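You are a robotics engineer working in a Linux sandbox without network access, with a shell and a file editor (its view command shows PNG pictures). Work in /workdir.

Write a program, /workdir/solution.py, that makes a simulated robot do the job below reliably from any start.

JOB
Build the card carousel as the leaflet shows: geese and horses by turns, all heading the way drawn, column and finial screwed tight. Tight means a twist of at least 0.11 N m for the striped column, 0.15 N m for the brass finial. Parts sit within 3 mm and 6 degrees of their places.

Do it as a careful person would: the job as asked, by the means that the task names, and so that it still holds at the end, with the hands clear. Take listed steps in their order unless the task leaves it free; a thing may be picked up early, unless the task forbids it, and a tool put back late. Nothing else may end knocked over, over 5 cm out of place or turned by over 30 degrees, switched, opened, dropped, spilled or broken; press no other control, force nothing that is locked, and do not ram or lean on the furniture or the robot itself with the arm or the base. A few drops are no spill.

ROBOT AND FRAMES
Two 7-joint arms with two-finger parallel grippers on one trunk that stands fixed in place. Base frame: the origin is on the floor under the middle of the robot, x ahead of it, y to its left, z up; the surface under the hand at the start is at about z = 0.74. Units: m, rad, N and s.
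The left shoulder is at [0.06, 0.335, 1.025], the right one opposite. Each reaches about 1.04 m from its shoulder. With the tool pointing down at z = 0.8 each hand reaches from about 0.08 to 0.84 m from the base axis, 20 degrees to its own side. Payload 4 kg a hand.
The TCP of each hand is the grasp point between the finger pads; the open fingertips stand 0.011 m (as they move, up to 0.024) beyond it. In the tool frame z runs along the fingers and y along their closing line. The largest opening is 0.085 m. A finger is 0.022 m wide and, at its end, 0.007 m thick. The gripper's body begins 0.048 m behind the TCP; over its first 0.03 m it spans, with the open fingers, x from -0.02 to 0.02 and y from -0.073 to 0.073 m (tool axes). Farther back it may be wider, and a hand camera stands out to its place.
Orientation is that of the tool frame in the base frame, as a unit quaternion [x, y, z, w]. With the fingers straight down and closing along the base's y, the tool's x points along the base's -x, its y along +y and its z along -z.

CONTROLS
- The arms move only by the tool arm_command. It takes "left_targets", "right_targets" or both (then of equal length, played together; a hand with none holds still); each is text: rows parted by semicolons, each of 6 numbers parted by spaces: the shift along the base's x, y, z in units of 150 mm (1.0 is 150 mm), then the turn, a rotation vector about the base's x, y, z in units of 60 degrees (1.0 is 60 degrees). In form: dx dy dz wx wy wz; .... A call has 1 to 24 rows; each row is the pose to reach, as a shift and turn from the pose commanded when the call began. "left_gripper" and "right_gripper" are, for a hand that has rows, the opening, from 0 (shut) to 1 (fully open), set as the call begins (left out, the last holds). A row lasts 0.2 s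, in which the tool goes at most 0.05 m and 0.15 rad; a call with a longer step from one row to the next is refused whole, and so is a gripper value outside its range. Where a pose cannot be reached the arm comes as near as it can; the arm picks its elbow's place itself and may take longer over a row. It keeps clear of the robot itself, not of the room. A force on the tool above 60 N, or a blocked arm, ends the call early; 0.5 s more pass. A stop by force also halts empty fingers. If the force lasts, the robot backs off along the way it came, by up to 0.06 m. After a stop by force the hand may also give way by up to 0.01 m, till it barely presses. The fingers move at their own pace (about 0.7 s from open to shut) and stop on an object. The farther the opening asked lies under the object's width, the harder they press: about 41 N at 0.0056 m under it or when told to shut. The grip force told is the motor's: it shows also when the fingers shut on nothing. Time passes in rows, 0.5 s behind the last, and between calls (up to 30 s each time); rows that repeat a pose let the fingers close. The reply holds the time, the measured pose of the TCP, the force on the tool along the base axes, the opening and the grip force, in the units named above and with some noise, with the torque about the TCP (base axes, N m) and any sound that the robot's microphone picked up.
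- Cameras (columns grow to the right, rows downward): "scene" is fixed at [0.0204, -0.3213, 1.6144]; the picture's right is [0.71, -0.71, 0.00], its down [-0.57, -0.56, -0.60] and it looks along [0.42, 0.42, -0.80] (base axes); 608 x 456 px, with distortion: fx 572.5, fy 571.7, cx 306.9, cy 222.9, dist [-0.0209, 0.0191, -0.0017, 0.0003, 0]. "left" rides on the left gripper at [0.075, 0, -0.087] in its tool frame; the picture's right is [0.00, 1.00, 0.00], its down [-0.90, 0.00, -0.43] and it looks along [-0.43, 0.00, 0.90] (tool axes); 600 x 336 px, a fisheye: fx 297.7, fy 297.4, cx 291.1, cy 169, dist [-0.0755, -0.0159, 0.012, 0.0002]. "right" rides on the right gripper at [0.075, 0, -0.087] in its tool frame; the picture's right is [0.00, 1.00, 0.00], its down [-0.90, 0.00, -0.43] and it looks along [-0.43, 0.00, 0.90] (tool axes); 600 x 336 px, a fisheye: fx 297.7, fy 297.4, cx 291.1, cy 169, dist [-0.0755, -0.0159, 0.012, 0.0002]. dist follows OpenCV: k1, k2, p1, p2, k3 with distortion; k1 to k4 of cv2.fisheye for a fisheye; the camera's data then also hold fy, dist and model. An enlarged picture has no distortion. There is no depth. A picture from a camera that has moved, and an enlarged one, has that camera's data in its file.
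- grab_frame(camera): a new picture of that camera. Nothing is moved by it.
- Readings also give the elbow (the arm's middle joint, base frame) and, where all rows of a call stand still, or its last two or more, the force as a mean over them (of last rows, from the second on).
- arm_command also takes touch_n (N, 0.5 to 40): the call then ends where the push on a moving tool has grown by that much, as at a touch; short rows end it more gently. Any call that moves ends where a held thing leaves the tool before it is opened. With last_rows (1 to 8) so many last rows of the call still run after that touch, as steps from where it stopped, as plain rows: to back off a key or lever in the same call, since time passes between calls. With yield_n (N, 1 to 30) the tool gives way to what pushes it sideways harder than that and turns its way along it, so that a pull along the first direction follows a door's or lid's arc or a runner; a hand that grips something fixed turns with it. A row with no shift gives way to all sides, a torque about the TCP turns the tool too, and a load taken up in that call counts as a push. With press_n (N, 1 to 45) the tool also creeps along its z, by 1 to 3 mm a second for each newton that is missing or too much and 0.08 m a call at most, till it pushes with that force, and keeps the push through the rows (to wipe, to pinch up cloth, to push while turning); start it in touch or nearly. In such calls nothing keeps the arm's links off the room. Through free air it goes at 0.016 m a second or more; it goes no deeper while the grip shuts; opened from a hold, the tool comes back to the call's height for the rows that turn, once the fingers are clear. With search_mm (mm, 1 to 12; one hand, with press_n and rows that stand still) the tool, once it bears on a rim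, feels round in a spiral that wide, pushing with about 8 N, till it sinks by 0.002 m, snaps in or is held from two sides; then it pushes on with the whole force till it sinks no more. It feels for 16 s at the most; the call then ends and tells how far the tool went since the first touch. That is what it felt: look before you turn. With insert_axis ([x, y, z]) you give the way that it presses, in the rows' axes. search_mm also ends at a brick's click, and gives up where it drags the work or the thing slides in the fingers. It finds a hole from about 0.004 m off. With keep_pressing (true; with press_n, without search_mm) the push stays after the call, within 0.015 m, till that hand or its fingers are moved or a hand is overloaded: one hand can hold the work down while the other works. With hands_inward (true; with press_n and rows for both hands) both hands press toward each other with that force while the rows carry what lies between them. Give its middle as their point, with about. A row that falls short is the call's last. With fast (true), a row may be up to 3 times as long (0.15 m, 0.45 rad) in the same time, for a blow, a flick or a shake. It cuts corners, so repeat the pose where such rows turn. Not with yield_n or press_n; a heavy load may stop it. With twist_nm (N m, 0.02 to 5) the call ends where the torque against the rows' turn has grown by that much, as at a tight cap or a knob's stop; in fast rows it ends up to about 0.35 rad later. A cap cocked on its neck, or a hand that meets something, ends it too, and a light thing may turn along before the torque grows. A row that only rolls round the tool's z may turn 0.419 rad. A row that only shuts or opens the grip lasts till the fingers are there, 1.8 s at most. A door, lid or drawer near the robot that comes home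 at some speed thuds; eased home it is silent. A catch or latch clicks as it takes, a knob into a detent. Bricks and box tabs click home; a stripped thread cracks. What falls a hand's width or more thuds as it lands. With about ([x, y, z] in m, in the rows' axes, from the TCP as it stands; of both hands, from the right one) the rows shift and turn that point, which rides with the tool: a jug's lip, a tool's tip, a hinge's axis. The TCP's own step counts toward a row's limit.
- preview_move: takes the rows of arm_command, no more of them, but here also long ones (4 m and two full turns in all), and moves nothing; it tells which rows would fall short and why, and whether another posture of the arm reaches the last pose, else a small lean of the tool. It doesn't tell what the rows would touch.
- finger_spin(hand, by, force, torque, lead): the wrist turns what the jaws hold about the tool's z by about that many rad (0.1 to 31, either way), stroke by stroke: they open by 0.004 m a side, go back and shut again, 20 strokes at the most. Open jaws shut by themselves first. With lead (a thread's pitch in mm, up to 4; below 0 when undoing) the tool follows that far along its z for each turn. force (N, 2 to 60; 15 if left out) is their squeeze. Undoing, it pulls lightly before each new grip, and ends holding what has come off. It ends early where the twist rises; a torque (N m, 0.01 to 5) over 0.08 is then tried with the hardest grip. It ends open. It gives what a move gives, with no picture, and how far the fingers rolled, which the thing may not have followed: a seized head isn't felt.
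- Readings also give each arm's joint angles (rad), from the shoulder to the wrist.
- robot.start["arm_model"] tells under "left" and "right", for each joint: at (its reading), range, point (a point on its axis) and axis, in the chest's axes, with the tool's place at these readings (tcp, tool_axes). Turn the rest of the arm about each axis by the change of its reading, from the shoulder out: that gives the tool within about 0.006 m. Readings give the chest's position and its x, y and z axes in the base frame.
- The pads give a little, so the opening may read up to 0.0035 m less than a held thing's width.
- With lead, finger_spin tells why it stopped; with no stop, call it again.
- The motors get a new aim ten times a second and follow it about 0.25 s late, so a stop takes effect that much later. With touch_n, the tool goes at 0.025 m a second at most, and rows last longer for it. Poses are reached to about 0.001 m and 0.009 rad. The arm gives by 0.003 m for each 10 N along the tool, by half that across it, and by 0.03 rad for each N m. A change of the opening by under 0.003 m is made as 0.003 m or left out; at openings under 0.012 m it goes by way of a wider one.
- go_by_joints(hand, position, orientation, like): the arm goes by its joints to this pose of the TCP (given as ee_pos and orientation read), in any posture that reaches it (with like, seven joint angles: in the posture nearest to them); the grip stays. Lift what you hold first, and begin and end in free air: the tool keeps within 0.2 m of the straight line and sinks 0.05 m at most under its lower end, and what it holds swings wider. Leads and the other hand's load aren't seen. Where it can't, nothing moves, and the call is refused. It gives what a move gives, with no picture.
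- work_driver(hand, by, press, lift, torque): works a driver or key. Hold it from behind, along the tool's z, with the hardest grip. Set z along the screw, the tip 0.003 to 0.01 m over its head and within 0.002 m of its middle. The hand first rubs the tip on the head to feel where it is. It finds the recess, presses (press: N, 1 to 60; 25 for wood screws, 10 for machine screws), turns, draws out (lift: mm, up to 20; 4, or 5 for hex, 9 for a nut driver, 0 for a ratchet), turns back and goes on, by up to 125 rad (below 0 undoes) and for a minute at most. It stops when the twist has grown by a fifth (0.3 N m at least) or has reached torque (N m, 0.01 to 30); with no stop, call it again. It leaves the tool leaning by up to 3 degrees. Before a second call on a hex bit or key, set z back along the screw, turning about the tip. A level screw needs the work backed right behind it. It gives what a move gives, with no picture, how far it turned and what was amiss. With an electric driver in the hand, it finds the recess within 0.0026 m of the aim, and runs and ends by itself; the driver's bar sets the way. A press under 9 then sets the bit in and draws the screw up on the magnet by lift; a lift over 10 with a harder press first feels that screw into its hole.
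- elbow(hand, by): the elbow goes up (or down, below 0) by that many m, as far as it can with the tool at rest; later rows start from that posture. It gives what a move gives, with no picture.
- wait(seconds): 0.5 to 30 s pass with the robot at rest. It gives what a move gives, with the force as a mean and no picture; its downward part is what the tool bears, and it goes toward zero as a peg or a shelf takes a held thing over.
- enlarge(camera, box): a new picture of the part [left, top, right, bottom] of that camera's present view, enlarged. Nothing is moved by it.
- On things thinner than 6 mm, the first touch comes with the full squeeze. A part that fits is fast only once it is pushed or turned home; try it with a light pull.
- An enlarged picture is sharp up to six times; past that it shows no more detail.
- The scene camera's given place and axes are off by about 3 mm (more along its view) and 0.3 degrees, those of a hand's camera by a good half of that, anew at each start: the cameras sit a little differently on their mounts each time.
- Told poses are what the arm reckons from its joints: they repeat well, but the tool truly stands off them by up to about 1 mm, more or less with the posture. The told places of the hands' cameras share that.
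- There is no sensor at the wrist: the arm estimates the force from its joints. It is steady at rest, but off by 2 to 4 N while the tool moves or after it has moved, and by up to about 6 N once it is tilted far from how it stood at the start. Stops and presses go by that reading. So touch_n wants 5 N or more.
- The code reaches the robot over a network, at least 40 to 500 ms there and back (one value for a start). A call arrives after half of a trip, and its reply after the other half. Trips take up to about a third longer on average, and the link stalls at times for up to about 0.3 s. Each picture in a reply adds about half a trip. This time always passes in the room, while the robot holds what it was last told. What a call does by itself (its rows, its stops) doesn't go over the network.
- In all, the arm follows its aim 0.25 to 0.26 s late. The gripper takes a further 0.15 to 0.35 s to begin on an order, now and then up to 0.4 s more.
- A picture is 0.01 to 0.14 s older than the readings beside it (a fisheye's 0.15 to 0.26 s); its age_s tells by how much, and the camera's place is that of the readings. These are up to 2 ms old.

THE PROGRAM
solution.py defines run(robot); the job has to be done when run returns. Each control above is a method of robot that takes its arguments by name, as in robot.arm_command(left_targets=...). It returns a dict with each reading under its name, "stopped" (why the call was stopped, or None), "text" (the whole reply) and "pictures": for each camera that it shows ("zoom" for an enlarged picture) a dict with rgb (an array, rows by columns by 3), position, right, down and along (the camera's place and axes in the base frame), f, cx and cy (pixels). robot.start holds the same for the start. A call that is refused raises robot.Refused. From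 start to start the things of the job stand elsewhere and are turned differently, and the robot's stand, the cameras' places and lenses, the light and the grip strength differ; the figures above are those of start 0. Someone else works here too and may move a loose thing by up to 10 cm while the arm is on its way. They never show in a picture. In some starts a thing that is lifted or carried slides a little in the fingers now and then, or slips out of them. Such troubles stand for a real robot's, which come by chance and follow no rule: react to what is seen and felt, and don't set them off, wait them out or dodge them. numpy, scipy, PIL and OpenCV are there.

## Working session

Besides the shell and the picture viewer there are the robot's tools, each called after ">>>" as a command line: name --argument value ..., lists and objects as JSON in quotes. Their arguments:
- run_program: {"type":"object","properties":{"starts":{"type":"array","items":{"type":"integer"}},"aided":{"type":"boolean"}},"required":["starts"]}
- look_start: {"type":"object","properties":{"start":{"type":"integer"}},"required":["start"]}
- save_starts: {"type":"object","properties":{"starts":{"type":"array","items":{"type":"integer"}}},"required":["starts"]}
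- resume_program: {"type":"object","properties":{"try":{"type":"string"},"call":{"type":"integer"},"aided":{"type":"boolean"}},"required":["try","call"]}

Start 0 reads:
t: 0.0
left_ee_pos: [0.4883, 0.2383, 1.0564]
left_orientation: [0.0, 1.0, -0.001, 0.001]
left_ft_force: [0.0, 0.0, 0.0]
left_ft_torque: [0.0, 0.0, 0.0]
left_width: 0.0851
left_grasp_force: 0.0
left_joint angles: [-0.089, 0.344, -0.426, 1.438, 0.141, 1.388, 2.801]
left_elbow: [0.198, 0.3479, 1.4221]
right_ee_pos: [0.5198, -0.1595, 1.027]
right_orientation: [0.0, 1.0, 0.0, 0.0]
right_ft_force: [0.0, 0.0, 0.0]
right_ft_torque: [0.0, 0.0, 0.0]
right_width: 0.0851
right_grasp_force: 0.1
right_joint angles: [-0.026, 0.531, -0.648, 1.319, 0.316, 1.393, 2.532]
right_elbow: [0.269, -0.3419, 1.3899]
chest position: [-0.0, 0.0, 1.0247]
chest axes: [[1.0, 0.0004, 0.0], [-0.0004, 1.0, 0.0], [0.0, 0.0, 1.0]]
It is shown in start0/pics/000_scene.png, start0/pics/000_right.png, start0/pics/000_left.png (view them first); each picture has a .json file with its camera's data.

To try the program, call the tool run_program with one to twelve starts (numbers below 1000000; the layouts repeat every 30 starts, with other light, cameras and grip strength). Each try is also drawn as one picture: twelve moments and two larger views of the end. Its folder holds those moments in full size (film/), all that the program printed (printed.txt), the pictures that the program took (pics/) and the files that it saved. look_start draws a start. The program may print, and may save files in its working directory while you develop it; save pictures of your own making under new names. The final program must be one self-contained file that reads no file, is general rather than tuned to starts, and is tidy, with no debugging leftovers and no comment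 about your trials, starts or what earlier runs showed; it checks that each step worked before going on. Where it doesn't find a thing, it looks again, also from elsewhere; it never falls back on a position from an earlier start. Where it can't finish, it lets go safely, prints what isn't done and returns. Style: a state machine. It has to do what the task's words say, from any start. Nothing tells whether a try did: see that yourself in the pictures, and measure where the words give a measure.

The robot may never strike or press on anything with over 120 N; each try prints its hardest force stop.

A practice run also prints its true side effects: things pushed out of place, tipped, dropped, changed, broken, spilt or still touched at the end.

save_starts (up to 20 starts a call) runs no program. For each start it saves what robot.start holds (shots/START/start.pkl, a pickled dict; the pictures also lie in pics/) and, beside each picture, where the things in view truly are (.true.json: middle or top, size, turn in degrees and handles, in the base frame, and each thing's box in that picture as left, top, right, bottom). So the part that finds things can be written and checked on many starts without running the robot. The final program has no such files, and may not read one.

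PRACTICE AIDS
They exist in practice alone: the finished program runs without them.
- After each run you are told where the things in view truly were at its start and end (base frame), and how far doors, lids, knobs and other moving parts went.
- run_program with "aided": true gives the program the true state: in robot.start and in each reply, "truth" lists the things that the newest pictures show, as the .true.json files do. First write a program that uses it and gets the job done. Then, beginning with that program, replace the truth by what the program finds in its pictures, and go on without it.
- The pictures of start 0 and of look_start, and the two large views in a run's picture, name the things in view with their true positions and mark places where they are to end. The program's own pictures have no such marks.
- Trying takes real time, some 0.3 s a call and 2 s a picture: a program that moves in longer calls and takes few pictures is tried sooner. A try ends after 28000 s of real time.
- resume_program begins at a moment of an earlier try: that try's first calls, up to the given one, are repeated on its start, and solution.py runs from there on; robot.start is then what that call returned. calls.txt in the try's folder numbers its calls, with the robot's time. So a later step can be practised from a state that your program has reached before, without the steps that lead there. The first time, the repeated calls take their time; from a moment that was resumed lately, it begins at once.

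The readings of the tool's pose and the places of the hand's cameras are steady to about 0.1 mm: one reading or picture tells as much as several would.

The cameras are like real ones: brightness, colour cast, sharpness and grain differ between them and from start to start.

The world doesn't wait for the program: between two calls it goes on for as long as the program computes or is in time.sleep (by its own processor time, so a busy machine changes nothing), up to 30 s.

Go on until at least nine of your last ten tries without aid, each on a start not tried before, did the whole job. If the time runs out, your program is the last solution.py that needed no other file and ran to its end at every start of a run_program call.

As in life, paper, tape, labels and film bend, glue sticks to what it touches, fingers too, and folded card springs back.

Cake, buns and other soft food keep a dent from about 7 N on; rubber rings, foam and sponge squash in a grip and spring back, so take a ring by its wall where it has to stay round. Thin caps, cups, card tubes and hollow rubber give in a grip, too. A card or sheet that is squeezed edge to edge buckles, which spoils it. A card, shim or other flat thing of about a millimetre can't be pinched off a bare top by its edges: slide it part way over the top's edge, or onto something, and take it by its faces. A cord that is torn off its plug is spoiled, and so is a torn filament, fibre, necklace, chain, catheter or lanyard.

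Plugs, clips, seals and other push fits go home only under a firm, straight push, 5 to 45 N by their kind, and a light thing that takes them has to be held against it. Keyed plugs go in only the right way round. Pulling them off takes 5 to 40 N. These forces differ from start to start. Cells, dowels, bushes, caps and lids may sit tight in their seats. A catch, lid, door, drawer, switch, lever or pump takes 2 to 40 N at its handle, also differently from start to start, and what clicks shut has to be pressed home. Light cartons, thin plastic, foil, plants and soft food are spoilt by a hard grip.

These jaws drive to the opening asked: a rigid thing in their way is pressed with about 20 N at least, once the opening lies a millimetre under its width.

```bash
cd /workdir; ls -laR . | head -50; cat start0/pics/*.json; nproc; free -g; python3 -V
```

```text
.:
total 16
drwxr-xr-x  4 agent agent 4096 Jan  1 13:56 .
drwxr-xr-x 22 root  root  4096 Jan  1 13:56 ..
drwxr-xr-x  2 agent agent 4096 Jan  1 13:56 pics
drwxr-xr-x  3 agent agent 4096 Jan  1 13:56 start0

./pics:
total 8
drwxr-xr-x 2 agent agent 4096 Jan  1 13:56 .
drwxr-xr-x 4 agent agent 4096 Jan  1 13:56 ..

./start0:
total 12
drwxr-xr-x 3 agent agent 4096 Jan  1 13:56 .
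drwxr-xr-x 4 agent agent 4096 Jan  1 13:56 ..
drwxr-xr-x 2 agent agent 4096 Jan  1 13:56 pics

./start0/pics:
total 1080
drwxr-xr-x 2 agent agent   4096 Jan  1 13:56 .
drwxr-xr-x 3 agent agent   4096 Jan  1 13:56 ..
-rw-r--r-- 1 agent agent    270 Jan  1  1970 000_left.json
-rw-r--r-- 1 agent agent 330395 Jan  1  1970 000_left.png
-rw-r--r-- 1 agent agent    269 Jan  1  1970 000_right.json
-rw-r--r-- 1 agent agent 323320 Jan  1  1970 000_right.png
-rw-r--r-- 1 agent agent    278 Jan  1  1970 000_scene.json
-rw-r--r-- 1 agent agent 429812 Jan  1  1970 000_scene.png
{"position": [0.413, 0.2388, 1.1442], "right": [0.0011, 1.0, -0.0012], "down": [0.9019, -0.0005, 0.432], "along": [0.432, -0.0015, -0.9019], "f": 297.7, "cx": 291.1, "cy": 169.0, "fy": 297.4, "dist": [-0.0755, -0.0159, 0.012, 0.0002], "model": "fisheye", "age_s": 0.207}{"position": [0.4445, -0.1599, 1.1143], "right": [0.0013, 1.0, 0.0001], "down": [0.9023, -0.0012, 0.431], "along": [0.431, -0.0005, -0.9023], "f": 297.7, "cx": 291.1, "cy": 169.0, "fy": 297.4, "dist": [-0.0755, -0.0159, 0.012, 0.0002], "model": "fisheye", "age_s": 0.2}{"position": [0.0204, -0.3213, 1.6144], "right": [0.7054, -0.7088, 0.0], "down": [-0.5673, -0.5646, -0.5995], "along": [0.4249, 0.4229, -0.8004], "f": 572.5, "cx": 306.9, "cy": 222.9, "fy": 571.7, "dist": [-0.0209, 0.0191, -0.0017, 0.0003, 0], "model": "radial", "age_s": 0.079}2
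               total        used        free      shared  buff/cache   available
Mem:               3           0           3           0           0           3
Swap:              0           0           0
Python 3.13.15
```

View /workdir/start0/pics/000_scene.png

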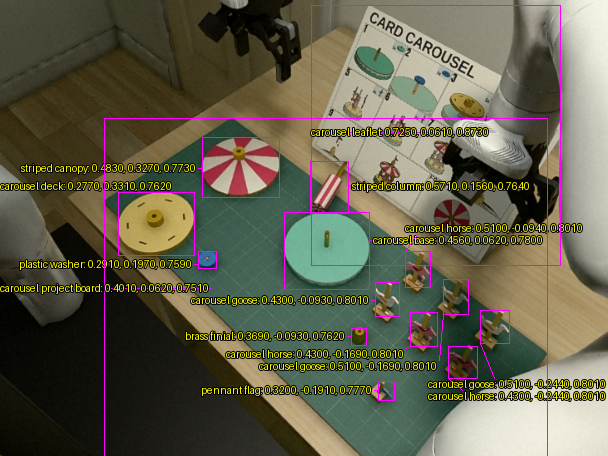

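View /workdir/start0/pics/000_right.png

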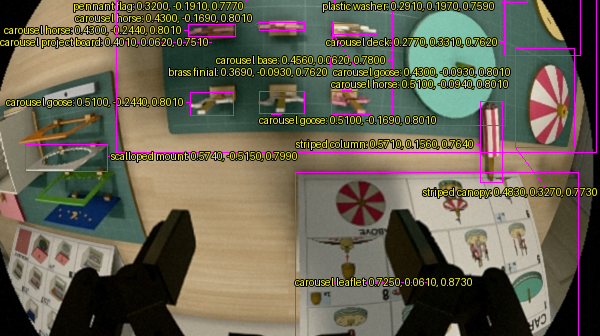

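View /workdir/start0/pics/000_left.png

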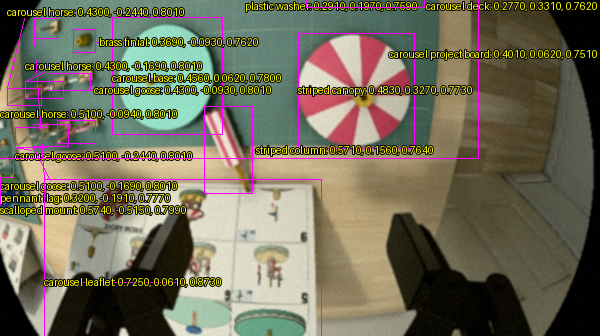

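>>> save_starts --starts '[0,1,2,3,4,5,6,7,8,9,10,11,12,13,14,15,16,17,18,19]'

```text
shots/0: start.pkl, pics/000_scene.true.json, pics/000_right.true.json, pics/000_left.true.json
shots/1: start.pkl, pics/000_scene.true.json, pics/000_right.true.json, pics/000_left.true.json
shots/2: start.pkl, pics/000_scene.true.json, pics/000_right.true.json, pics/000_left.true.json
shots/3: start.pkl, pics/000_scene.true.json, pics/000_right.true.json, pics/000_left.true.json
shots/4: start.pkl, pics/000_scene.true.json, pics/000_right.true.json, pics/000_left.true.json
shots/5: start.pkl, pics/000_scene.true.json, pics/000_right.true.json, pics/000_left.true.json
shots/6: start.pkl, pics/000_scene.true.json, pics/000_right.true.json, pics/000_left.true.json
shots/7: start.pkl, pics/000_scene.true.json, pics/000_right.true.json, pics/000_left.true.json
shots/8: start.pkl, pics/000_scene.true.json, pics/000_right.true.json, pics/000_left.true.json
shots/9: start.pkl, pics/000_scene.true.json, pics/000_right.true.json, pics/000_left.true.json
shots/10: start.pkl, pics/000_scene.true.json, pics/000_right.true.json, pics/000_left.true.json
shots/11: start.pkl, pics/000_scene.true.json, pics/000_right.true.json, pics/000_left.true.json
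shots/12: start.pkl, pics/000_scene.true.json, pics/000_right.true.json, pics/000_left.true.json
shots/13: start.pkl, pics/000_scene.true.json, pics/000_right.true.json, pics/000_left.true.json
shots/14: start.pkl, pics/000_scene.true.json, pics/000_right.true.json, pics/000_left.true.json
shots/15: start.pkl, pics/000_scene.true.json, pics/000_right.true.json, pics/000_left.true.json
shots/16: start.pkl, pics/000_scene.true.json, pics/000_right.true.json, pics/000_left.true.json
shots/17: start.pkl, pics/000_scene.true.json, pics/000_right.true.json, pics/000_left.true.json
shots/18: start.pkl, pics/000_scene.true.json, pics/000_right.true.json, pics/000_left.true.json
shots/19: start.pkl, pics/000_scene.true.json, pics/000_right.true.json, pics/000_left.true.json
```

>>> look_start --start 1

```text
t: 0.0
left_ee_pos: [0.4197, 0.1878, 1.0779]
left_orientation: [0.0, 1.0, 0.0, 0.0]
left_ft_force: [0.0, 0.0, 0.0]
left_ft_torque: [0.0, 0.0, 0.0]
left_width: 0.0853
left_grasp_force: 0.2
left_joint angles: [-0.094, 0.23, -0.595, 1.534, 0.131, 1.415, 2.632]
left_elbow: [0.1519, 0.3449, 1.435]
right_ee_pos: [0.5008, -0.2121, 1.0328]
right_orientation: [0.0, 1.0, 0.001, 0.001]
right_ft_force: [0.0, 0.0, 0.0]
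right_ft_torque: [0.0, 0.0, 0.0]
right_width: 0.0853
right_grasp_force: 0.0
right_joint angles: [-0.372, 0.578, -1.082, 1.424, 0.508, 1.436, 2.435]
right_elbow: [0.267, -0.4203, 1.3802]
chest position: [0.0001, 0.0001, 1.0249]
chest axes: [[1.0, 0.0004, 0.0], [-0.0004, 1.0, 0.0], [0.0, 0.0, 1.0]]
pictures: runs/002_start1/pics/000_scene.png, runs/002_start1/pics/000_right.png, runs/002_start1/pics/000_left.png
```

```bash
cd /workdir; ls -R shots/0 runs; cat shots/0/pics/000_scene.true.json; echo; cat shots/0/pics/000_right.true.json; python3 -c "
import pickle
d=pickle.load(open('shots/0/start.pkl','rb'))
for k,v in d.items():
    if k=='pictures':
        for c,p in v.items(): print(c,{a:(b if a!='rgb' else b.shape) for a,b in p.items()})
    else: print(k,repr(v))
"; pip list 2>/dev/null
```

```text
runs:
002_start1

runs/002_start1:
pics

runs/002_start1/pics:
000_left.json
000_left.png
000_right.json
000_right.png
000_scene.json
000_scene.png

shots/0:
pics
start.pkl

shots/0/pics:
000_left.json
000_left.png
000_left.true.json
000_right.json
000_right.png
000_right.true.json
000_scene.json
000_scene.png
000_scene.true.json
{"time_s": 0.0, "things": [{"name": "carousel base", "centre": [0.456, 0.062, 0.78], "size": [0.152, 0.152, 0.063], "yaw": -90.0, "tilt": 0, "foot_top_z": [0.749, 0.812], "box": [284, 212, 369, 289]}, {"name": "plastic washer", "centre": [0.291, 0.197, 0.759], "size": [0.032, 0.032, 0.004], "yaw": -90.0, "tilt": 0, "foot_top_z": [0.757, 0.761], "box": [198, 251, 216, 268]}, {"name": "carousel deck", "centre": [0.277, 0.331, 0.762], "size": [0.14, 0.14, 0.026], "yaw": 176.0, "tilt": 0, "foot_top_z": [0.749, 0.775], "box": [118, 192, 194, 255]}, {"name": "carousel goose", "centre": [0.43, -0.093, 0.801], "size": [0.046, 0.003, 0.102], "yaw": -90.0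, "tilt": 0, "foot_top_z": [0.75, 0.852], "box": [375, 282, 399, 316]}, {"name": "carousel horse", "centre": [0.43, -0.169, 0.801], "size": [0.046, 0.003, 0.102], "yaw": -90.0, "tilt": 0, "foot_top_z": [0.75, 0.852], "box": [410, 312, 437, 346]}, {"name": "carousel goose", "centre": [0.51, -0.244, 0.801], "size": [0.046, 0.003, 0.102], "yaw": -90.0, "tilt": 0, "foot_top_z": [0.75, 0.852], "box": [480, 310, 509, 343]}, {"name": "carousel horse", "centre": [0.51, -0.094, 0.801], "size": [0.046, 0.003, 0.102], "yaw": -90.0, "tilt": 0, "foot_top_z": [0.75, 0.852], "box": [405, 251, 430, 287]}, {"name": "carousel goose", "centre": [0.51, -0.169, 0.801], "size": [0.046, 0.003, 0.102], "yaw": -90.0, "tilt": 0, "foot_top_z": [0.75, 0.852], "box": [443, 279, 468, 314]}, {"name": "carousel horse", "centre": [0.43, -0.244, 0.801], "size": [0.046, 0.003, 0.102], "yaw": -90.0, "tilt": 0, "foot_top_z": [0.75, 0.852], "box": [448, 346, 477, 378]}, {"name": "striped canopy", "centre": [0.483, 0.327, 0.773], "size": [0.156, 0.156, 0.048], "yaw": -90.0, "tilt": 0, "foot_top_z": [0.749, 0.797], "box": [202, 137, 279, 197]}, {"name": "pennant flag", "centre": [0.32, -0.191, 0.777], "size": [0.028, 0.005, 0.057], "yaw": -90.0, "tilt": 2, "foot_top_z": [0.748, 0.806], "box": [378, 381, 394, 400]}, {"name": "striped column", "centre": [0.571, 0.156, 0.764], "size": [0.03, 0.03, 0.131], "yaw": 20.0, "tilt": 90, "foot_top_z": [0.749, 0.779], "box": [310, 161, 348, 213]}, {"name": "brass finial", "centre": [0.369, -0.093, 0.762], "size": [0.024, 0.024, 0.027], "yaw": 41.0, "tilt": 0, "foot_top_z": [0.749, 0.776], "box": [351, 328, 366, 345]}, {"name": "carousel leaflet", "centre": [0.725, 0.061, 0.873], "size": [0.42, 0.193, 0.265], "yaw": -90.0, "tilt": 0, "foot_top_z": [0.74, 1.005], "box": [311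, 5, 560, 265]}, {"name": "carousel project board", "centre": [0.401, 0.062, 0.751], "size": [0.78, 0.33, 0.023], "yaw": -90.0, "tilt": 0, "foot_top_z": [0.74, 0.763], "box": [104, 118, 547, 458]}, {"name": "scalloped mount", "centre": [0.574, -0.515, 0.799], "size": [0.14, 0.002, 0.1], "yaw": -90.0, "tilt": 2, "foot_top_z": [0.749, 0.849]}]}
{"time_s": 0.0, "things": [{"name": "carousel base", "centre": [0.456, 0.062, 0.78], "size": [0.152, 0.152, 0.063], "yaw": -90.0, "tilt": 0, "foot_top_z": [0.749, 0.812], "box": [392, -3, 505, 125]}, {"name": "plastic washer", "centre": [0.291, 0.197, 0.759], "size": [0.032, 0.032, 0.004], "yaw": -90.0, "tilt": 0, "foot_top_z": [0.757, 0.761], "box": [501, -29, 527, 2]}, {"name": "carousel deck", "centre": [0.277, 0.331, 0.762], "size": [0.14, 0.14, 0.026], "yaw": 176.0, "tilt": 0, "foot_top_z": [0.749, 0.775], "box": [504, -56, 580, 55]}, {"name": "carousel goose", "centre": [0.43, -0.093, 0.801], "size": [0.046, 0.003, 0.102], "yaw": -90.0, "tilt": 0, "foot_top_z": [0.75, 0.852], "box": [333, 23, 377, 34]}, {"name": "carousel horse", "centre": [0.43, -0.169, 0.801], "size": [0.046, 0.003, 0.102], "yaw": -90.0, "tilt": 0, "foot_top_z": [0.75, 0.852], "box": [259, 22, 304, 30]}, {"name": "carousel goose", "centre": [0.51, -0.244, 0.801], "size": [0.046, 0.003, 0.102], "yaw": -90.0, "tilt": 0, "foot_top_z": [0.75, 0.852], "box": [190, 92, 233, 115]}, {"name": "carousel horse", "centre": [0.51, -0.094, 0.801], "size": [0.046, 0.003, 0.102], "yaw": -90.0, "tilt": 0, "foot_top_z": [0.75, 0.852], "box": [331, 91, 371, 114]}, {"name": "carousel goose", "centre": [0.51, -0.169, 0.801], "size": [0.046, 0.003, 0.102], "yaw": -90.0, "tilt": 0, "foot_top_z": [0.75, 0.852], "box": [259, 91, 304, 113]}, {"name": "carousel horse", "centre": [0.43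, -0.244, 0.801], "size": [0.046, 0.003, 0.102], "yaw": -90.0, "tilt": 0, "foot_top_z": [0.75, 0.852], "box": [188, 24, 235, 36]}, {"name": "striped canopy", "centre": [0.483, 0.327, 0.773], "size": [0.156, 0.156, 0.048], "yaw": -90.0, "tilt": 0, "foot_top_z": [0.749, 0.797], "box": [515, 48, 574, 147]}, {"name": "pennant flag", "centre": [0.32, -0.191, 0.777], "size": [0.028, 0.005, 0.057], "yaw": -90.0, "tilt": 2, "foot_top_z": [0.748, 0.806], "box": [250, -64, 278, -48]}, {"name": "striped column", "centre": [0.571, 0.156, 0.764], "size": [0.03, 0.03, 0.131], "yaw": 20.0, "tilt": 90, "foot_top_z": [0.749, 0.779], "box": [480, 101, 502, 182]}, {"name": "brass finial", "centre": [0.369, -0.093, 0.762], "size": [0.024, 0.024, 0.027], "yaw": 41.0, "tilt": 0, "foot_top_z": [0.749, 0.776], "box": [334, -25, 358, -5]}, {"name": "carousel leaflet", "centre": [0.725, 0.061, 0.873], "size": [0.42, 0.193, 0.265], "yaw": -90.0, "tilt": 0, "foot_top_z": [0.74, 1.005], "box": [295, 172, 578, 397]}, {"name": "carousel project board", "centre": [0.401, 0.062, 0.751], "size": [0.78, 0.33, 0.023], "yaw": -90.0, "tilt": 0, "foot_top_z": [0.74, 0.763], "box": [116, -80, 596, 152]}, {"name": "scalloped mount", "centre": [0.574, -0.515, 0.799], "size": [0.14, 0.002, 0.1], "yaw": -90.0, "tilt": 2, "foot_top_z": [0.749, 0.849], "box": [25, 144, 107, 171]}]}stopped None
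text 't: 0.0\nleft_ee_pos: [0.4883, 0.2383, 1.0564]\nleft_orientation: [0.0, 1.0, -0.001, 0.001]\nleft_ft_force: [0.0, 0.0, 0.0]\nleft_ft_torque: [0.0, 0.0, 0.0]\nleft_width: 0.0851\nleft_grasp_force: 0.0\nleft_joint angles: [-0.089, 0.344, -0.426, 1.438, 0.141, 1.388, 2.801]\nleft_elbow: [0.198, 0.3479, 1.4221]\nright_ee_pos: [0.5198, -0.1595, 1.027]\nright_orientation: [0.0, 1.0, 0.0, 0.0]\nright_ft_force: [0.0, 0.0, 0.0]\nright_ft_torque: [0.0, 0.0, 0.0]\nright_width: 0.0851\nright_grasp_force: 0.1\nright_joint angles: [-0.026, 0.531, -0.648, 1.319, 0.316, 1.393, 2.532]\nright_elbow: [0.269, -0.3419, 1.3899]\nchest position: [-0.0, 0.0, 1.0247]\nchest axes: [[1.0, 0.0004, 0.0], [-0.0004, 1.0, 0.0], [0.0, 0.0, 1.0]]'
t 0.0
left_ee_pos [0.4883, 0.2383, 1.0564]
left_orientation [0.0, 1.0, -0.001, 0.001]
left_ft_force [0.0, 0.0, 0.0]
left_ft_torque [0.0, 0.0, 0.0]
left_width 0.0851
left_grasp_force 0.0
left_joint angles [-0.089, 0.344, -0.426, 1.438, 0.141, 1.388, 2.801]
left_elbow [0.198, 0.3479, 1.4221]
right_ee_pos [0.5198, -0.1595, 1.027]
right_orientation [0.0, 1.0, 0.0, 0.0]
right_ft_force [0.0, 0.0, 0.0]
right_ft_torque [0.0, 0.0, 0.0]
right_width 0.0851
right_grasp_force 0.1
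right_joint angles [-0.026, 0.531, -0.648, 1.319, 0.316, 1.393, 2.532]
right_elbow [0.269, -0.3419, 1.3899]
chest position [-0.0, 0.0, 1.0247]
chest axes [[1.0, 0.0004, 0.0], [-0.0004, 1.0, 0.0], [0.0, 0.0, 1.0]]
scene {'position': array([ 0.0204, -0.3213,  1.6144]), 'right': array([ 0.7054, -0.7088,  0.    ]), 'down': array([-0.5673, -0.5646, -0.5995]), 'along': array([ 0.4249,  0.4229, -0.8004]), 'f': 572.5, 'cx': 306.9, 'cy': 222.9, 'fy': 571.7, 'dist': array([-0.0209,  0.0191, -0.0017,  0.0003,  0.    ]), 'model': 'radial', 'age_s': 0.079, 'rgb': (456, 608, 3)}
right {'position': array([ 0.4445, -0.1599,  1.1143]), 'right': array([1.3e-03, 1.0e+00, 1.0e-04]), 'down': array([ 0.9023, -0.0012,  0.431 ]), 'along': array([ 4.310e-01, -5.000e-04, -9.023e-01]), 'f': 297.7, 'cx': 291.1, 'cy': 169.0, 'fy': 297.4, 'dist': array([-0.0755, -0.0159,  0.012 ,  0.0002]), 'model': 'fisheye', 'age_s': 0.2, 'rgb': (336, 600, 3)}
left {'position': array([0.413 , 0.2388, 1.1442]), 'right': array([ 0.0011,  1.    , -0.0012]), 'down': array([ 9.019e-01, -5.000e-04,  4.320e-01]), 'along': array([ 0.432 , -0.0015, -0.9019]), 'f': 297.7, 'cx': 291.1, 'cy': 169.0, 'fy': 297.4, 'dist': array([-0.0755, -0.0159,  0.012 ,  0.0002]), 'model': 'fisheye', 'age_s': 0.207, 'rgb': (336, 600, 3)}
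arm_model {'left': {'at': [-0.08831, 0.34435, -0.42569, 1.43798, 0.14155, 1.38789, 2.80108], 'range': [[-3.05433, 3.05433], [-2.19911, 2.19911], [-3.05433, 3.05433], [0.03491, 2.53073], [-3.05433, 3.05433], [-2.04204, 2.04204], [-3.05433, 3.05433]], 'point': [[0.06, 0.33, -0.1284], [0.0595, 0.3354, 0.0], [0.1297, 0.348, 0.198], [0.1985, 0.3482, 0.3969], [0.3898, 0.2737, 0.3603], [0.4879, 0.2387, 0.3412], [0.4881, 0.2384, 0.1738]], 'axis': [[0.0, 0.0, -1.0], [-0.0883, 0.9961, 0.0], [0.3363, 0.0298, 0.9413], [0.3068, 0.9415, -0.1394], [0.9271, -0.3287, -0.18], [0.3341, 0.9426, -0.0006], [0.0015, -0.0012, -1.0]], 'slides': [False, False, False, False, False, False, False], 'tcp': [0.4884, 0.2382, 0.0317], 'tool_axes': [[-1.0, 0.0, -0.0015], [0.0, 1.0, -0.0012], [0.0015, -0.0012, -1.0]]}, 'right': {'at': [-0.0267, 0.53006, -0.64787, 1.31982, 0.31521, 1.3933, 2.53265], 'range': [[-3.05433, 3.05433], [-2.19911, 2.19911], [-3.05433, 3.05433], [0.03491, 2.53073], [-3.05433, 3.05433], [-2.04204, 2.04204], [-3.05433, 3.05433]], 'point': [[0.06, -0.33, -0.1284], [0.0599, -0.3354, 0.0], [0.166, -0.3446, 0.1815], [0.2691, -0.3423, 0.365], [0.4342, -0.2197, 0.3302], [0.5196, -0.1599, 0.3115], [0.5196, -0.1597, 0.1441]], 'axis': [[0.0, 0.0, 1.0], [0.0267, 0.9996, 0.0], [-0.5053, 0.0135, -0.8628], [-0.4992, 0.811, 0.305], [-0.8073, -0.5632, 0.1762], [-0.5721, 0.8202, -0.0001], [-0.0004, -0.0001, 1.0]], 'slides': [False, False, False, False, False, False, False], 'tcp': [0.5197, -0.1597, 0.002], 'tool_axes': [[-1.0, -0.0001, -0.0004], [-0.0001, 1.0, 0.0001], [0.0004, 0.0001, -1.0]]}}
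```

View /workdir/runs/002_start1/pics/000_scene.png

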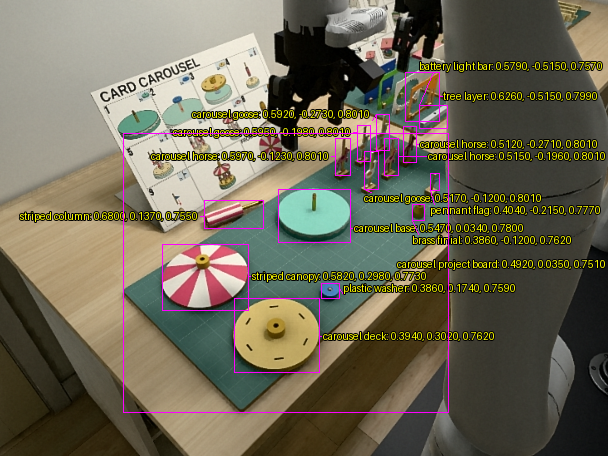

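>>> save_starts --starts '[20,21,22,23,24,25,26,27,28,29]'

```text
shots/20: start.pkl, pics/000_scene.true.json, pics/000_right.true.json, pics/000_left.true.json
shots/21: start.pkl, pics/000_scene.true.json, pics/000_right.true.json, pics/000_left.true.json
shots/22: start.pkl, pics/000_scene.true.json, pics/000_right.true.json, pics/000_left.true.json
shots/23: start.pkl, pics/000_scene.true.json, pics/000_right.true.json, pics/000_left.true.json
shots/24: start.pkl, pics/000_scene.true.json, pics/000_right.true.json, pics/000_left.true.json
shots/25: start.pkl, pics/000_scene.true.json, pics/000_right.true.json, pics/000_left.true.json
shots/26: start.pkl, pics/000_scene.true.json, pics/000_right.true.json, pics/000_left.true.json
shots/27: start.pkl, pics/000_scene.true.json, pics/000_right.true.json, pics/000_left.true.json
shots/28: start.pkl, pics/000_scene.true.json, pics/000_right.true.json, pics/000_left.true.json
shots/29: start.pkl, pics/000_scene.true.json, pics/000_right.true.json, pics/000_left.true.json
```

```bash
cd /workdir; mkdir -p tools out; cat > tools/tab.py <<'E'
import json,pickle,glob,numpy as np,cv2
def truth(s):
    T={}
    L=[]
    for c in ['scene','left','right']:
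        for t in json.load(open(f'shots/{s}/pics/000_{c}.true.json'))['things']:
            k=(t['name'],tuple(t['centre']))
            if k not in T: T[k]=t; L.append(t)
    return L
if __name__=='__main__':
  for s in range(30):
    d=pickle.load(open(f'shots/{s}/start.pkl','rb'))
    print('==',s,d['pictures']['scene']['position'],d['left_ee_pos'],d['right_ee_pos'],d['chest position'])
    L=truth(s)
    print('  '+'; '.join(f"{t['name'].replace('carousel ','')[:12]} {t['centre'][0]:.3f},{t['centre'][1]:.3f},{t['centre'][2]:.3f} y{t['yaw']:.0f}" for t in sorted(L,key=lambda t:t['name']) if any(w in t['name'] for w in ['carousel','striped','finial','washer','pennant'])))
E
python3 tools/tab.py | head -40
python3 - <<'E'
import cv2,numpy as np
for k in range(3):
    ims=[cv2.imread(f'/workdir/shots/{s}/pics/000_scene.png') for s in range(k*9,k*9+9)]
    cv2.imwrite(f'/workdir/out/sheet{k}.png',np.vstack([np.hstack(ims[i*3:i*3+3]) for i in range(3)]))
E
```

```text
== 0 [ 0.0204 -0.3213  1.6144] [0.4883, 0.2383, 1.0564] [0.5198, -0.1595, 1.027] [-0.0, 0.0, 1.0247]
  brass finial 0.369,-0.093,0.762 y41; base 0.456,0.062,0.780 y-90; deck 0.277,0.331,0.762 y176; goose 0.430,-0.093,0.801 y-90; goose 0.510,-0.244,0.801 y-90; goose 0.510,-0.169,0.801 y-90; horse 0.430,-0.169,0.801 y-90; horse 0.510,-0.094,0.801 y-90; horse 0.430,-0.244,0.801 y-90; leaflet 0.725,0.061,0.873 y-90; project boar 0.401,0.062,0.751 y-90; pennant flag 0.320,-0.191,0.777 y-90; plastic wash 0.291,0.197,0.759 y-90; striped cano 0.483,0.327,0.773 y-90; striped colu 0.571,0.156,0.764 y20
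== 1 [0.0462 0.6225 1.4107] [0.4197, 0.1878, 1.0779] [0.5008, -0.2121, 1.0328] [0.0001, 0.0001, 1.0249]
  brass finial 0.386,-0.120,0.762 y-114; base 0.547,0.034,0.780 y-92; deck 0.394,0.302,0.762 y109; goose 0.517,-0.120,0.801 y-92; goose 0.592,-0.273,0.801 y-92; goose 0.595,-0.198,0.801 y-92; horse 0.515,-0.196,0.801 y-92; horse 0.597,-0.123,0.801 y-92; horse 0.512,-0.271,0.801 y-92; project boar 0.492,0.035,0.751 y-92; pennant flag 0.404,-0.215,0.777 y-92; plastic wash 0.386,0.174,0.759 y-92; striped cano 0.582,0.298,0.773 y-92; striped colu 0.680,0.137,0.755 y-106
== 2 [-0.2349 -0.8692  1.6078] [0.4543, 0.0649, 1.0706] [0.502, -0.3764, 1.019] [-0.0, -0.0, 1.0248]
  brass finial 0.305,-0.300,0.762 y-158; base 0.473,-0.122,0.780 y-91; deck 0.337,0.166,0.762 y-180; goose 0.445,-0.276,0.801 y-91; goose 0.522,-0.428,0.801 y-91; goose 0.524,-0.353,0.801 y-91; horse 0.444,-0.351,0.801 y-91; horse 0.525,-0.278,0.801 y-91; horse 0.442,-0.426,0.801 y-91; leaflet 0.725,-0.130,0.873 y-90; project boar 0.418,-0.120,0.751 y-91; pennant flag 0.333,-0.372,0.777 y-91; plastic wash 0.311,0.017,0.759 y-91; striped cano 0.505,0.143,0.773 y-91; striped colu 0.588,0.019,0.764 y12
== 3 [0.093  0.0735 1.7665] [0.5065, 0.1971, 1.0259] [0.4142, -0.2, 1.0922] [0.0001, -0.0001, 1.0249]
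  brass finial 0.264,-0.110,0.762 y-123; base 0.461,0.021,0.780 y-91; deck 0.297,0.313,0.762 y-25; goose 0.433,-0.133,0.801 y-91; goose 0.510,-0.285,0.801 y-91; goose 0.512,-0.210,0.801 y-91; horse 0.432,-0.209,0.801 y-91; horse 0.513,-0.135,0.801 y-91; horse 0.430,-0.284,0.801 y-91; leaflet 0.743,0.096,0.873 y-88; project boar 0.406,0.022,0.751 y-91; pennant flag 0.321,-0.229,0.777 y-91; plastic wash 0.298,0.159,0.759 y-91; striped cano 0.492,0.286,0.773 y-91; striped colu 0.627,0.179,0.755 y6
== 4 [0.1878 0.5788 1.3592] [0.4527, 0.0819, 1.0725] [0.467, -0.4442, 1.0723] [0.0001, 0.0001, 1.025]
  brass finial 0.388,-0.226,0.762 y82; base 0.461,-0.117,0.780 y-89; deck 0.322,0.136,0.762 y-89; goose 0.439,-0.272,0.801 y-89; goose 0.522,-0.421,0.801 y-89; goose 0.521,-0.346,0.801 y-89; horse 0.441,-0.347,0.801 y-89; horse 0.519,-0.271,0.801 y-89; horse 0.442,-0.422,0.801 y-89; pennant flag 0.331,-0.372,0.777 y-89; plastic wash 0.294,0.015,0.759 y-89; striped cano 0.483,0.149,0.773 y-89; striped colu 0.602,0.048,0.756 y10
== 5 [0.3388 0.7444 1.3698] [0.5283, 0.1275, 1.0124] [0.5368, -0.3244, 1.003] [0.0001, -0.0, 1.0248]
  brass finial 0.410,-0.226,0.762 y-170; base 0.499,-0.036,0.780 y-92; deck 0.332,0.234,0.762 y-161; goose 0.469,-0.190,0.801 y-92; goose 0.545,-0.342,0.801 y-92; goose 0.547,-0.267,0.801 y-92; horse 0.467,-0.265,0.801 y-92; horse 0.549,-0.193,0.801 y-92; horse 0.465,-0.340,0.801 y-92; leaflet 0.803,-0.020,0.873 y-95; project boar 0.444,-0.034,0.751 y-92; pennant flag 0.356,-0.284,0.777 y-92; plastic wash 0.338,0.104,0.759 y-92; striped cano 0.573,0.218,0.773 y5; striped colu 0.665,0.024,0.755 y144
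== 6 [ 0.1075 -0.1658  1.7597] [0.518, 0.1635, 1.0019] [0.4648, -0.2823, 1.0513] [-0.0001, -0.0001, 1.0247]
  brass finial 0.396,-0.218,0.762 y142; base 0.466,-0.059,0.780 y-91; deck 0.310,0.235,0.762 y-55; goose 0.438,-0.214,0.801 y-91; goose 0.515,-0.365,0.801 y-91; goose 0.516,-0.290,0.801 y-91; horse 0.436,-0.289,0.801 y-91; horse 0.518,-0.215,0.801 y-91; horse 0.435,-0.364,0.801 y-91; leaflet 0.730,-0.030,0.873 y-86; project boar 0.411,-0.058,0.751 y-91; pennant flag 0.326,-0.309,0.777 y-91; plastic wash 0.303,0.079,0.759 y-91; striped cano 0.510,0.233,0.773 y177; striped colu 0.594,-0.007,0.757 y69
== 7 [ 0.0252 -0.6327  1.3875] [0.3757, 0.0251, 1.0368] [0.4882, -0.3931, 1.0498] [0.0, 0.0001, 1.0247]
  brass finial 0.423,-0.329,0.762 y105; base 0.555,-0.130,0.780 y-90; deck 0.420,0.125,0.762 y-90; goose 0.530,-0.285,0.801 y-90; goose 0.610,-0.435,0.801 y-90; goose 0.610,-0.360,0.801 y-90; horse 0.530,-0.360,0.801 y-90; horse 0.610,-0.285,0.801 y-90; horse 0.530,-0.435,0.801 y-90; project boar 0.500,-0.130,0.751 y-90; pennant flag 0.420,-0.383,0.777 y-90; plastic wash 0.390,0.005,0.759 y-90; striped cano 0.582,0.135,0.773 y-90; striped colu 0.703,-0.034,0.755 y-30
== 8 [ 0.2809 -0.7418  1.3625] [0.5331, 0.1053, 0.9954] [0.4856, -0.2439, 1.0714] [0.0001, -0.0, 1.0248]
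  brass finial 0.326,-0.120,0.762 y-165; base 0.523,-0.057,0.780 y-89; deck 0.384,0.196,0.762 y-89; goose 0.500,-0.212,0.801 y-89; goose 0.582,-0.361,0.801 y-89; goose 0.581,-0.286,0.801 y-89; horse 0.501,-0.287,0.801 y-89; horse 0.580,-0.211,0.801 y-89; horse 0.502,-0.362,0.801 y-89; leaflet 0.792,-0.053,0.873 y-89; project boar 0.468,-0.058,0.751 y-89; pennant flag 0.392,-0.311,0.777 y-89; plastic wash 0.356,0.076,0.759 y-89; striped cano 0.546,0.209,0.773 y-89; striped colu 0.663,0.122,0.755 y-72
== 9 [ 0.2727 -0.6347  1.4242] [0.5231, 0.1465, 1.0076] [0.4155, -0.1965, 1.0933] [-0.0001, 0.0, 1.025]
  brass finial 0.280,-0.157,0.762 y-167; base 0.469,0.021,0.780 y-88; deck 0.325,0.271,0.762 y-88; goose 0.450,-0.135,0.801 y-88; goose 0.535,-0.282,0.801 y-88; goose 0.533,-0.207,0.801 y-88; horse 0.453,-0.210,0.801 y-88; horse 0.530,-0.133,0.801 y-88; horse 0.455,-0.285,0.801 y-88; leaflet 0.739,0.030,0.873 y-88; project boar 0.414,0.019,0.751 y-88; pennant flag 0.344,-0.237,0.777 y-88; plastic wash 0.300,0.150,0.759 y-88; striped cano 0.487,0.286,0.773 y-88; striped colu 0.597,0.062,0.755 y-30
== 10 [ 0.1334 -0.8125  1.063 ] [0.4572, 0.0471, 0.9913] [0.4707, -0.273, 1.0592] [0.0001, 0.0001, 1.0248]
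  brass finial 0.407,-0.255,0.762 y-73; base 0.563,-0.078,0.780 y-94; deck 0.444,0.185,0.762 y-94; goose 0.528,-0.231,0.801 y-94; goose 0.599,-0.386,0.801 y-94; goose 0.604,-0.311,0.801 y-94; horse 0.524,-0.306,0.801 y-94; horse 0.608,-0.236,0.801 y-94; horse 0.519,-0.381,0.801 y-94; leaflet 0.832,-0.095,0.873 y-94; project boar 0.508,-0.075,0.751 y-94; pennant flag 0.413,-0.322,0.777 y-94; plastic wash 0.407,0.067,0.759 y-94; striped cano 0.607,0.185,0.773 y-94; striped colu 0.685,0.015,0.764 y9
== 11 [0.1523 0.6034 1.4614] [0.4517, 0.0861, 1.0751] [0.5211, -0.3493, 0.9953] [-0.0001, -0.0, 1.0246]
  brass finial 0.326,-0.181,0.762 y40; base 0.498,-0.065,0.780 y-92; deck 0.337,0.212,0.762 y113; goose 0.468,-0.219,0.801 y-92; goose 0.544,-0.371,0.801 y-92; goose 0.546,-0.296,0.801 y-92; horse 0.466,-0.294,0.801 y-92; horse 0.548,-0.221,0.801 y-92; horse 0.464,-0.369,0.801 y-92; pennant flag 0.356,-0.313,0.777 y-92; plastic wash 0.336,0.075,0.759 y-92; striped cano 0.563,0.209,0.773 y-176; striped colu 0.701,0.050,0.755 y164
== 12 [ 0.487  -0.7288  1.418 ] [0.5108, 0.1859, 0.9912] [0.4979, -0.2181, 1.0631] [0.0001, 0.0, 1.0247]
  brass finial 0.355,-0.060,0.762 y179; base 0.542,0.017,0.780 y-90; deck 0.356,0.289,0.762 y-73; goose 0.517,-0.138,0.801 y-90; goose 0.597,-0.289,0.801 y-90; goose 0.597,-0.214,0.801 y-90; horse 0.517,-0.214,0.801 y-90; horse 0.597,-0.139,0.801 y-90; horse 0.517,-0.289,0.801 y-90; leaflet 0.862,-0.009,0.873 y-82; project boar 0.487,0.017,0.751 y-90; pennant flag 0.407,-0.236,0.777 y-90; plastic wash 0.378,0.152,0.759 y-90; striped cano 0.570,0.281,0.773 y-90; striped colu 0.703,0.125,0.755 y152
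== 13 [-0.0111 -0.943   1.7379] [0.455, 0.066, 1.0962] [0.5182, -0.3536, 1.0301] [0.0002, 0.0001, 1.0248]
  brass finial 0.325,-0.162,0.762 y128; base 0.467,-0.120,0.780 y-90; deck 0.289,0.139,0.762 y-161; goose 0.441,-0.275,0.801 y-90; goose 0.521,-0.425,0.801 y-90; goose 0.521,-0.350,0.801 y-90; horse 0.441,-0.350,0.801 y-90; horse 0.521,-0.275,0.801 y-90; horse 0.441,-0.425,0.801 y-90; leaflet 0.757,-0.120,0.873 y-88; project boar 0.412,-0.120,0.751 y-90; pennant flag 0.331,-0.372,0.777 y-90; plastic wash 0.302,0.016,0.759 y-90; striped cano 0.495,0.145,0.773 y-90; striped colu 0.507,0.015,0.814 y-90
== 14 [0.0563 0.6522 1.3905] [0.4177, 0.1934, 1.0994] [0.4724, -0.2683, 1.0851] [0.0, 0.0001, 1.0247]
  brass finial 0.503,-0.155,0.762 y25; base 0.592,0.019,0.780 y-90; deck 0.416,0.303,0.762 y-47; goose 0.568,-0.136,0.801 y-90; goose 0.649,-0.285,0.801 y-90; goose 0.649,-0.210,0.801 y-90; horse 0.569,-0.211,0.801 y-90; horse 0.648,-0.135,0.801 y-90; horse 0.569,-0.286,0.801 y-90; project boar 0.537,0.019,0.751 y-90; pennant flag 0.459,-0.234,0.777 y-90; plastic wash 0.426,0.153,0.759 y-90; striped cano 0.642,0.300,0.773 y-70; striped colu 0.631,0.155,0.814 y-90
== 15 [0.3993 0.665  1.4424] [0.527, 0.1307, 1.0305] [0.4693, -0.2734, 1.0939] [0.0001, -0.0001, 1.0246]
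  brass finial 0.443,-0.224,0.762 y-179; base 0.504,-0.024,0.780 y-88; deck 0.361,0.227,0.762 y-88; goose 0.484,-0.180,0.801 y-88; goose 0.569,-0.327,0.801 y-88; goose 0.566,-0.252,0.801 y-88; horse 0.486,-0.255,0.801 y-88; horse 0.564,-0.177,0.801 y-88; horse 0.489,-0.330,0.801 y-88; leaflet 0.819,-0.063,0.873 y-99; project boar 0.449,-0.026,0.751 y-88; pennant flag 0.377,-0.281,0.777 y-88; plastic wash 0.335,0.106,0.759 y-88; striped cano 0.523,0.242,0.773 y-88; striped colu 0.708,-0.017,0.755 y164
== 16 [-0.2281  0.625   2.2834] [0.4317, 0.1576, 1.0665] [0.485, -0.2466, 1.0388] [0.0, 0.0001, 1.0248]
  brass finial 0.306,-0.124,0.762 y55; base 0.503,-0.030,0.780 y-89; deck 0.325,0.237,0.762 y-153; goose 0.480,-0.186,0.801 y-89; goose 0.562,-0.334,0.801 y-89; goose 0.561,-0.259,0.801 y-89; horse 0.481,-0.261,0.801 y-89; horse 0.560,-0.185,0.801 y-89; horse 0.482,-0.336,0.801 y-89; leaflet 0.823,-0.040,0.873 y-84; project boar 0.448,-0.031,0.751 y-89; pennant flag 0.372,-0.285,0.777 y-89; plastic wash 0.336,0.102,0.759 y-89; striped cano 0.526,0.235,0.773 y-89; striped colu 0.634,0.181,0.755 y-99
== 17 [ 0.1081 -0.6895  1.4746] [0.5262, 0.1355, 1.0133] [0.5156, -0.3561, 1.0266] [-0.0, -0.0002, 1.0246]
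  brass finial 0.290,-0.174,0.762 y77; base 0.453,-0.088,0.780 y-88; deck 0.260,0.177,0.762 y-142; goose 0.433,-0.243,0.801 y-88; goose 0.518,-0.390,0.801 y-88; goose 0.516,-0.316,0.801 y-88; horse 0.436,-0.319,0.801 y-88; horse 0.513,-0.241,0.801 y-88; horse 0.438,-0.393,0.801 y-88; leaflet 0.766,-0.073,0.873 y-96; project boar 0.398,-0.089,0.751 y-88; pennant flag 0.327,-0.345,0.777 y-88; plastic wash 0.283,0.042,0.759 y-88; striped cano 0.488,0.207,0.773 y129; striped colu 0.644,-0.033,0.755 y148
== 18 [ 0.0055 -0.3756  1.5528] [0.5305, 0.227, 1.0104] [0.4291, -0.1646, 1.0786] [0.0001, -0.0, 1.0249]
  brass finial 0.361,-0.041,0.762 y-140; base 0.431,0.073,0.780 y-90; deck 0.304,0.356,0.762 y-7; goose 0.406,-0.082,0.801 y-90; goose 0.486,-0.233,0.801 y-90; goose 0.486,-0.158,0.801 y-90; horse 0.406,-0.158,0.801 y-90; horse 0.486,-0.083,0.801 y-90; horse 0.406,-0.233,0.801 y-90; leaflet 0.701,0.072,0.873 y-90; project boar 0.376,0.073,0.751 y-90; pennant flag 0.296,-0.180,0.777 y-90; plastic wash 0.267,0.208,0.759 y-90; striped cano 0.483,0.334,0.773 y-90; striped colu 0.559,0.221,0.762 y97
== 19 [ 0.5015 -1.0471  1.7375] [0.4529, 0.0785, 1.0651] [0.4666, -0.2789, 1.0484] [0.0001, -0.0001, 1.0247]
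  brass finial 0.492,-0.219,0.762 y-76; base 0.603,-0.098,0.780 y-89; deck 0.407,0.179,0.762 y137; goose 0.582,-0.253,0.801 y-89; goose 0.666,-0.401,0.801 y-89; goose 0.664,-0.326,0.801 y-89; horse 0.584,-0.329,0.801 y-89; horse 0.662,-0.252,0.801 y-89; horse 0.586,-0.404,0.801 y-89; project boar 0.548,-0.099,0.751 y-89; pennant flag 0.475,-0.354,0.777 y-89; plastic wash 0.435,0.033,0.759 y-89; striped cano 0.660,0.193,0.773 y12; striped colu 0.640,0.038,0.814 y-89Exception ignored on flushing sys.stdout:
BrokenPipeError: [Errno 32] Broken pipe
```

```bash
cd /workdir; python3 - <<'E'
import sys; sys.path.insert(0,'tools')
from tab import *
for s in range(30):
    L=truth(s)
    g=lambda n:[t for t in L if n in t['name']]
    b=g('project board')
    b=[t for t in b if 'carousel' in t['name']][0]
    a=np.radians(b['yaw']+90); R=np.array([[np.cos(a),np.sin(a)],[-np.sin(a),np.cos(a)]])
    o=np.array(g('carousel base')[0]['centre'][:2])
    def rel(n):
        t=g(n)
        if not t: return '-'
        t=t[0]; p=R@(np.array(t['centre'][:2])-o)
        return f"{p[0]*1000:4.0f},{p[1]*1000:4.0f} y{t['yaw']-b['yaw']:4.0f}"
    c=g('striped column')[0]
    print(f"{s:2d} B{o[0]:.3f},{o[1]:6.3f} {b['yaw']+90:2.0f} |deck",rel('deck'),'|can',rel('canopy'),'|w',rel('washer')[:9],'|fin',rel('finial')[:9],'|flag',rel('pennant')[:9],'|col',rel('column'),c['tilt'],c['centre'][2],'|lf',rel('carousel leaflet'))
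E
```

```text
 0 B0.456, 0.062  0 |deck -179, 269 y 266 |can   27, 265 y   0 |w -165, 135 |fin  -87,-155 |flag -136,-253 |col  115,  94 y 110 90 0.764 |lf  269,  -1 y   0
 1 B0.547, 0.034 -2 |deck -162, 262 y 201 |can   26, 265 y   0 |w -166, 134 |fin -156,-160 |flag -134,-254 |col  129, 108 y -14 90 0.755 |lf -
 2 B0.473,-0.122 -1 |deck -141, 286 y -89 |can   27, 266 y   0 |w -164, 136 |fin -165,-181 |flag -136,-252 |col  113, 143 y 103 82 0.764 |lf  252,  -4 y   1
 3 B0.461, 0.021 -1 |deck -169, 289 y  66 |can   26, 266 y   0 |w -165, 135 |fin -195,-134 |flag -136,-252 |col  163, 161 y  97 90 0.755 |lf  281,  80 y   3Traceback (most recent call last):
  File "<stdin>", line 7, in <module>
IndexError: list index out of range
```

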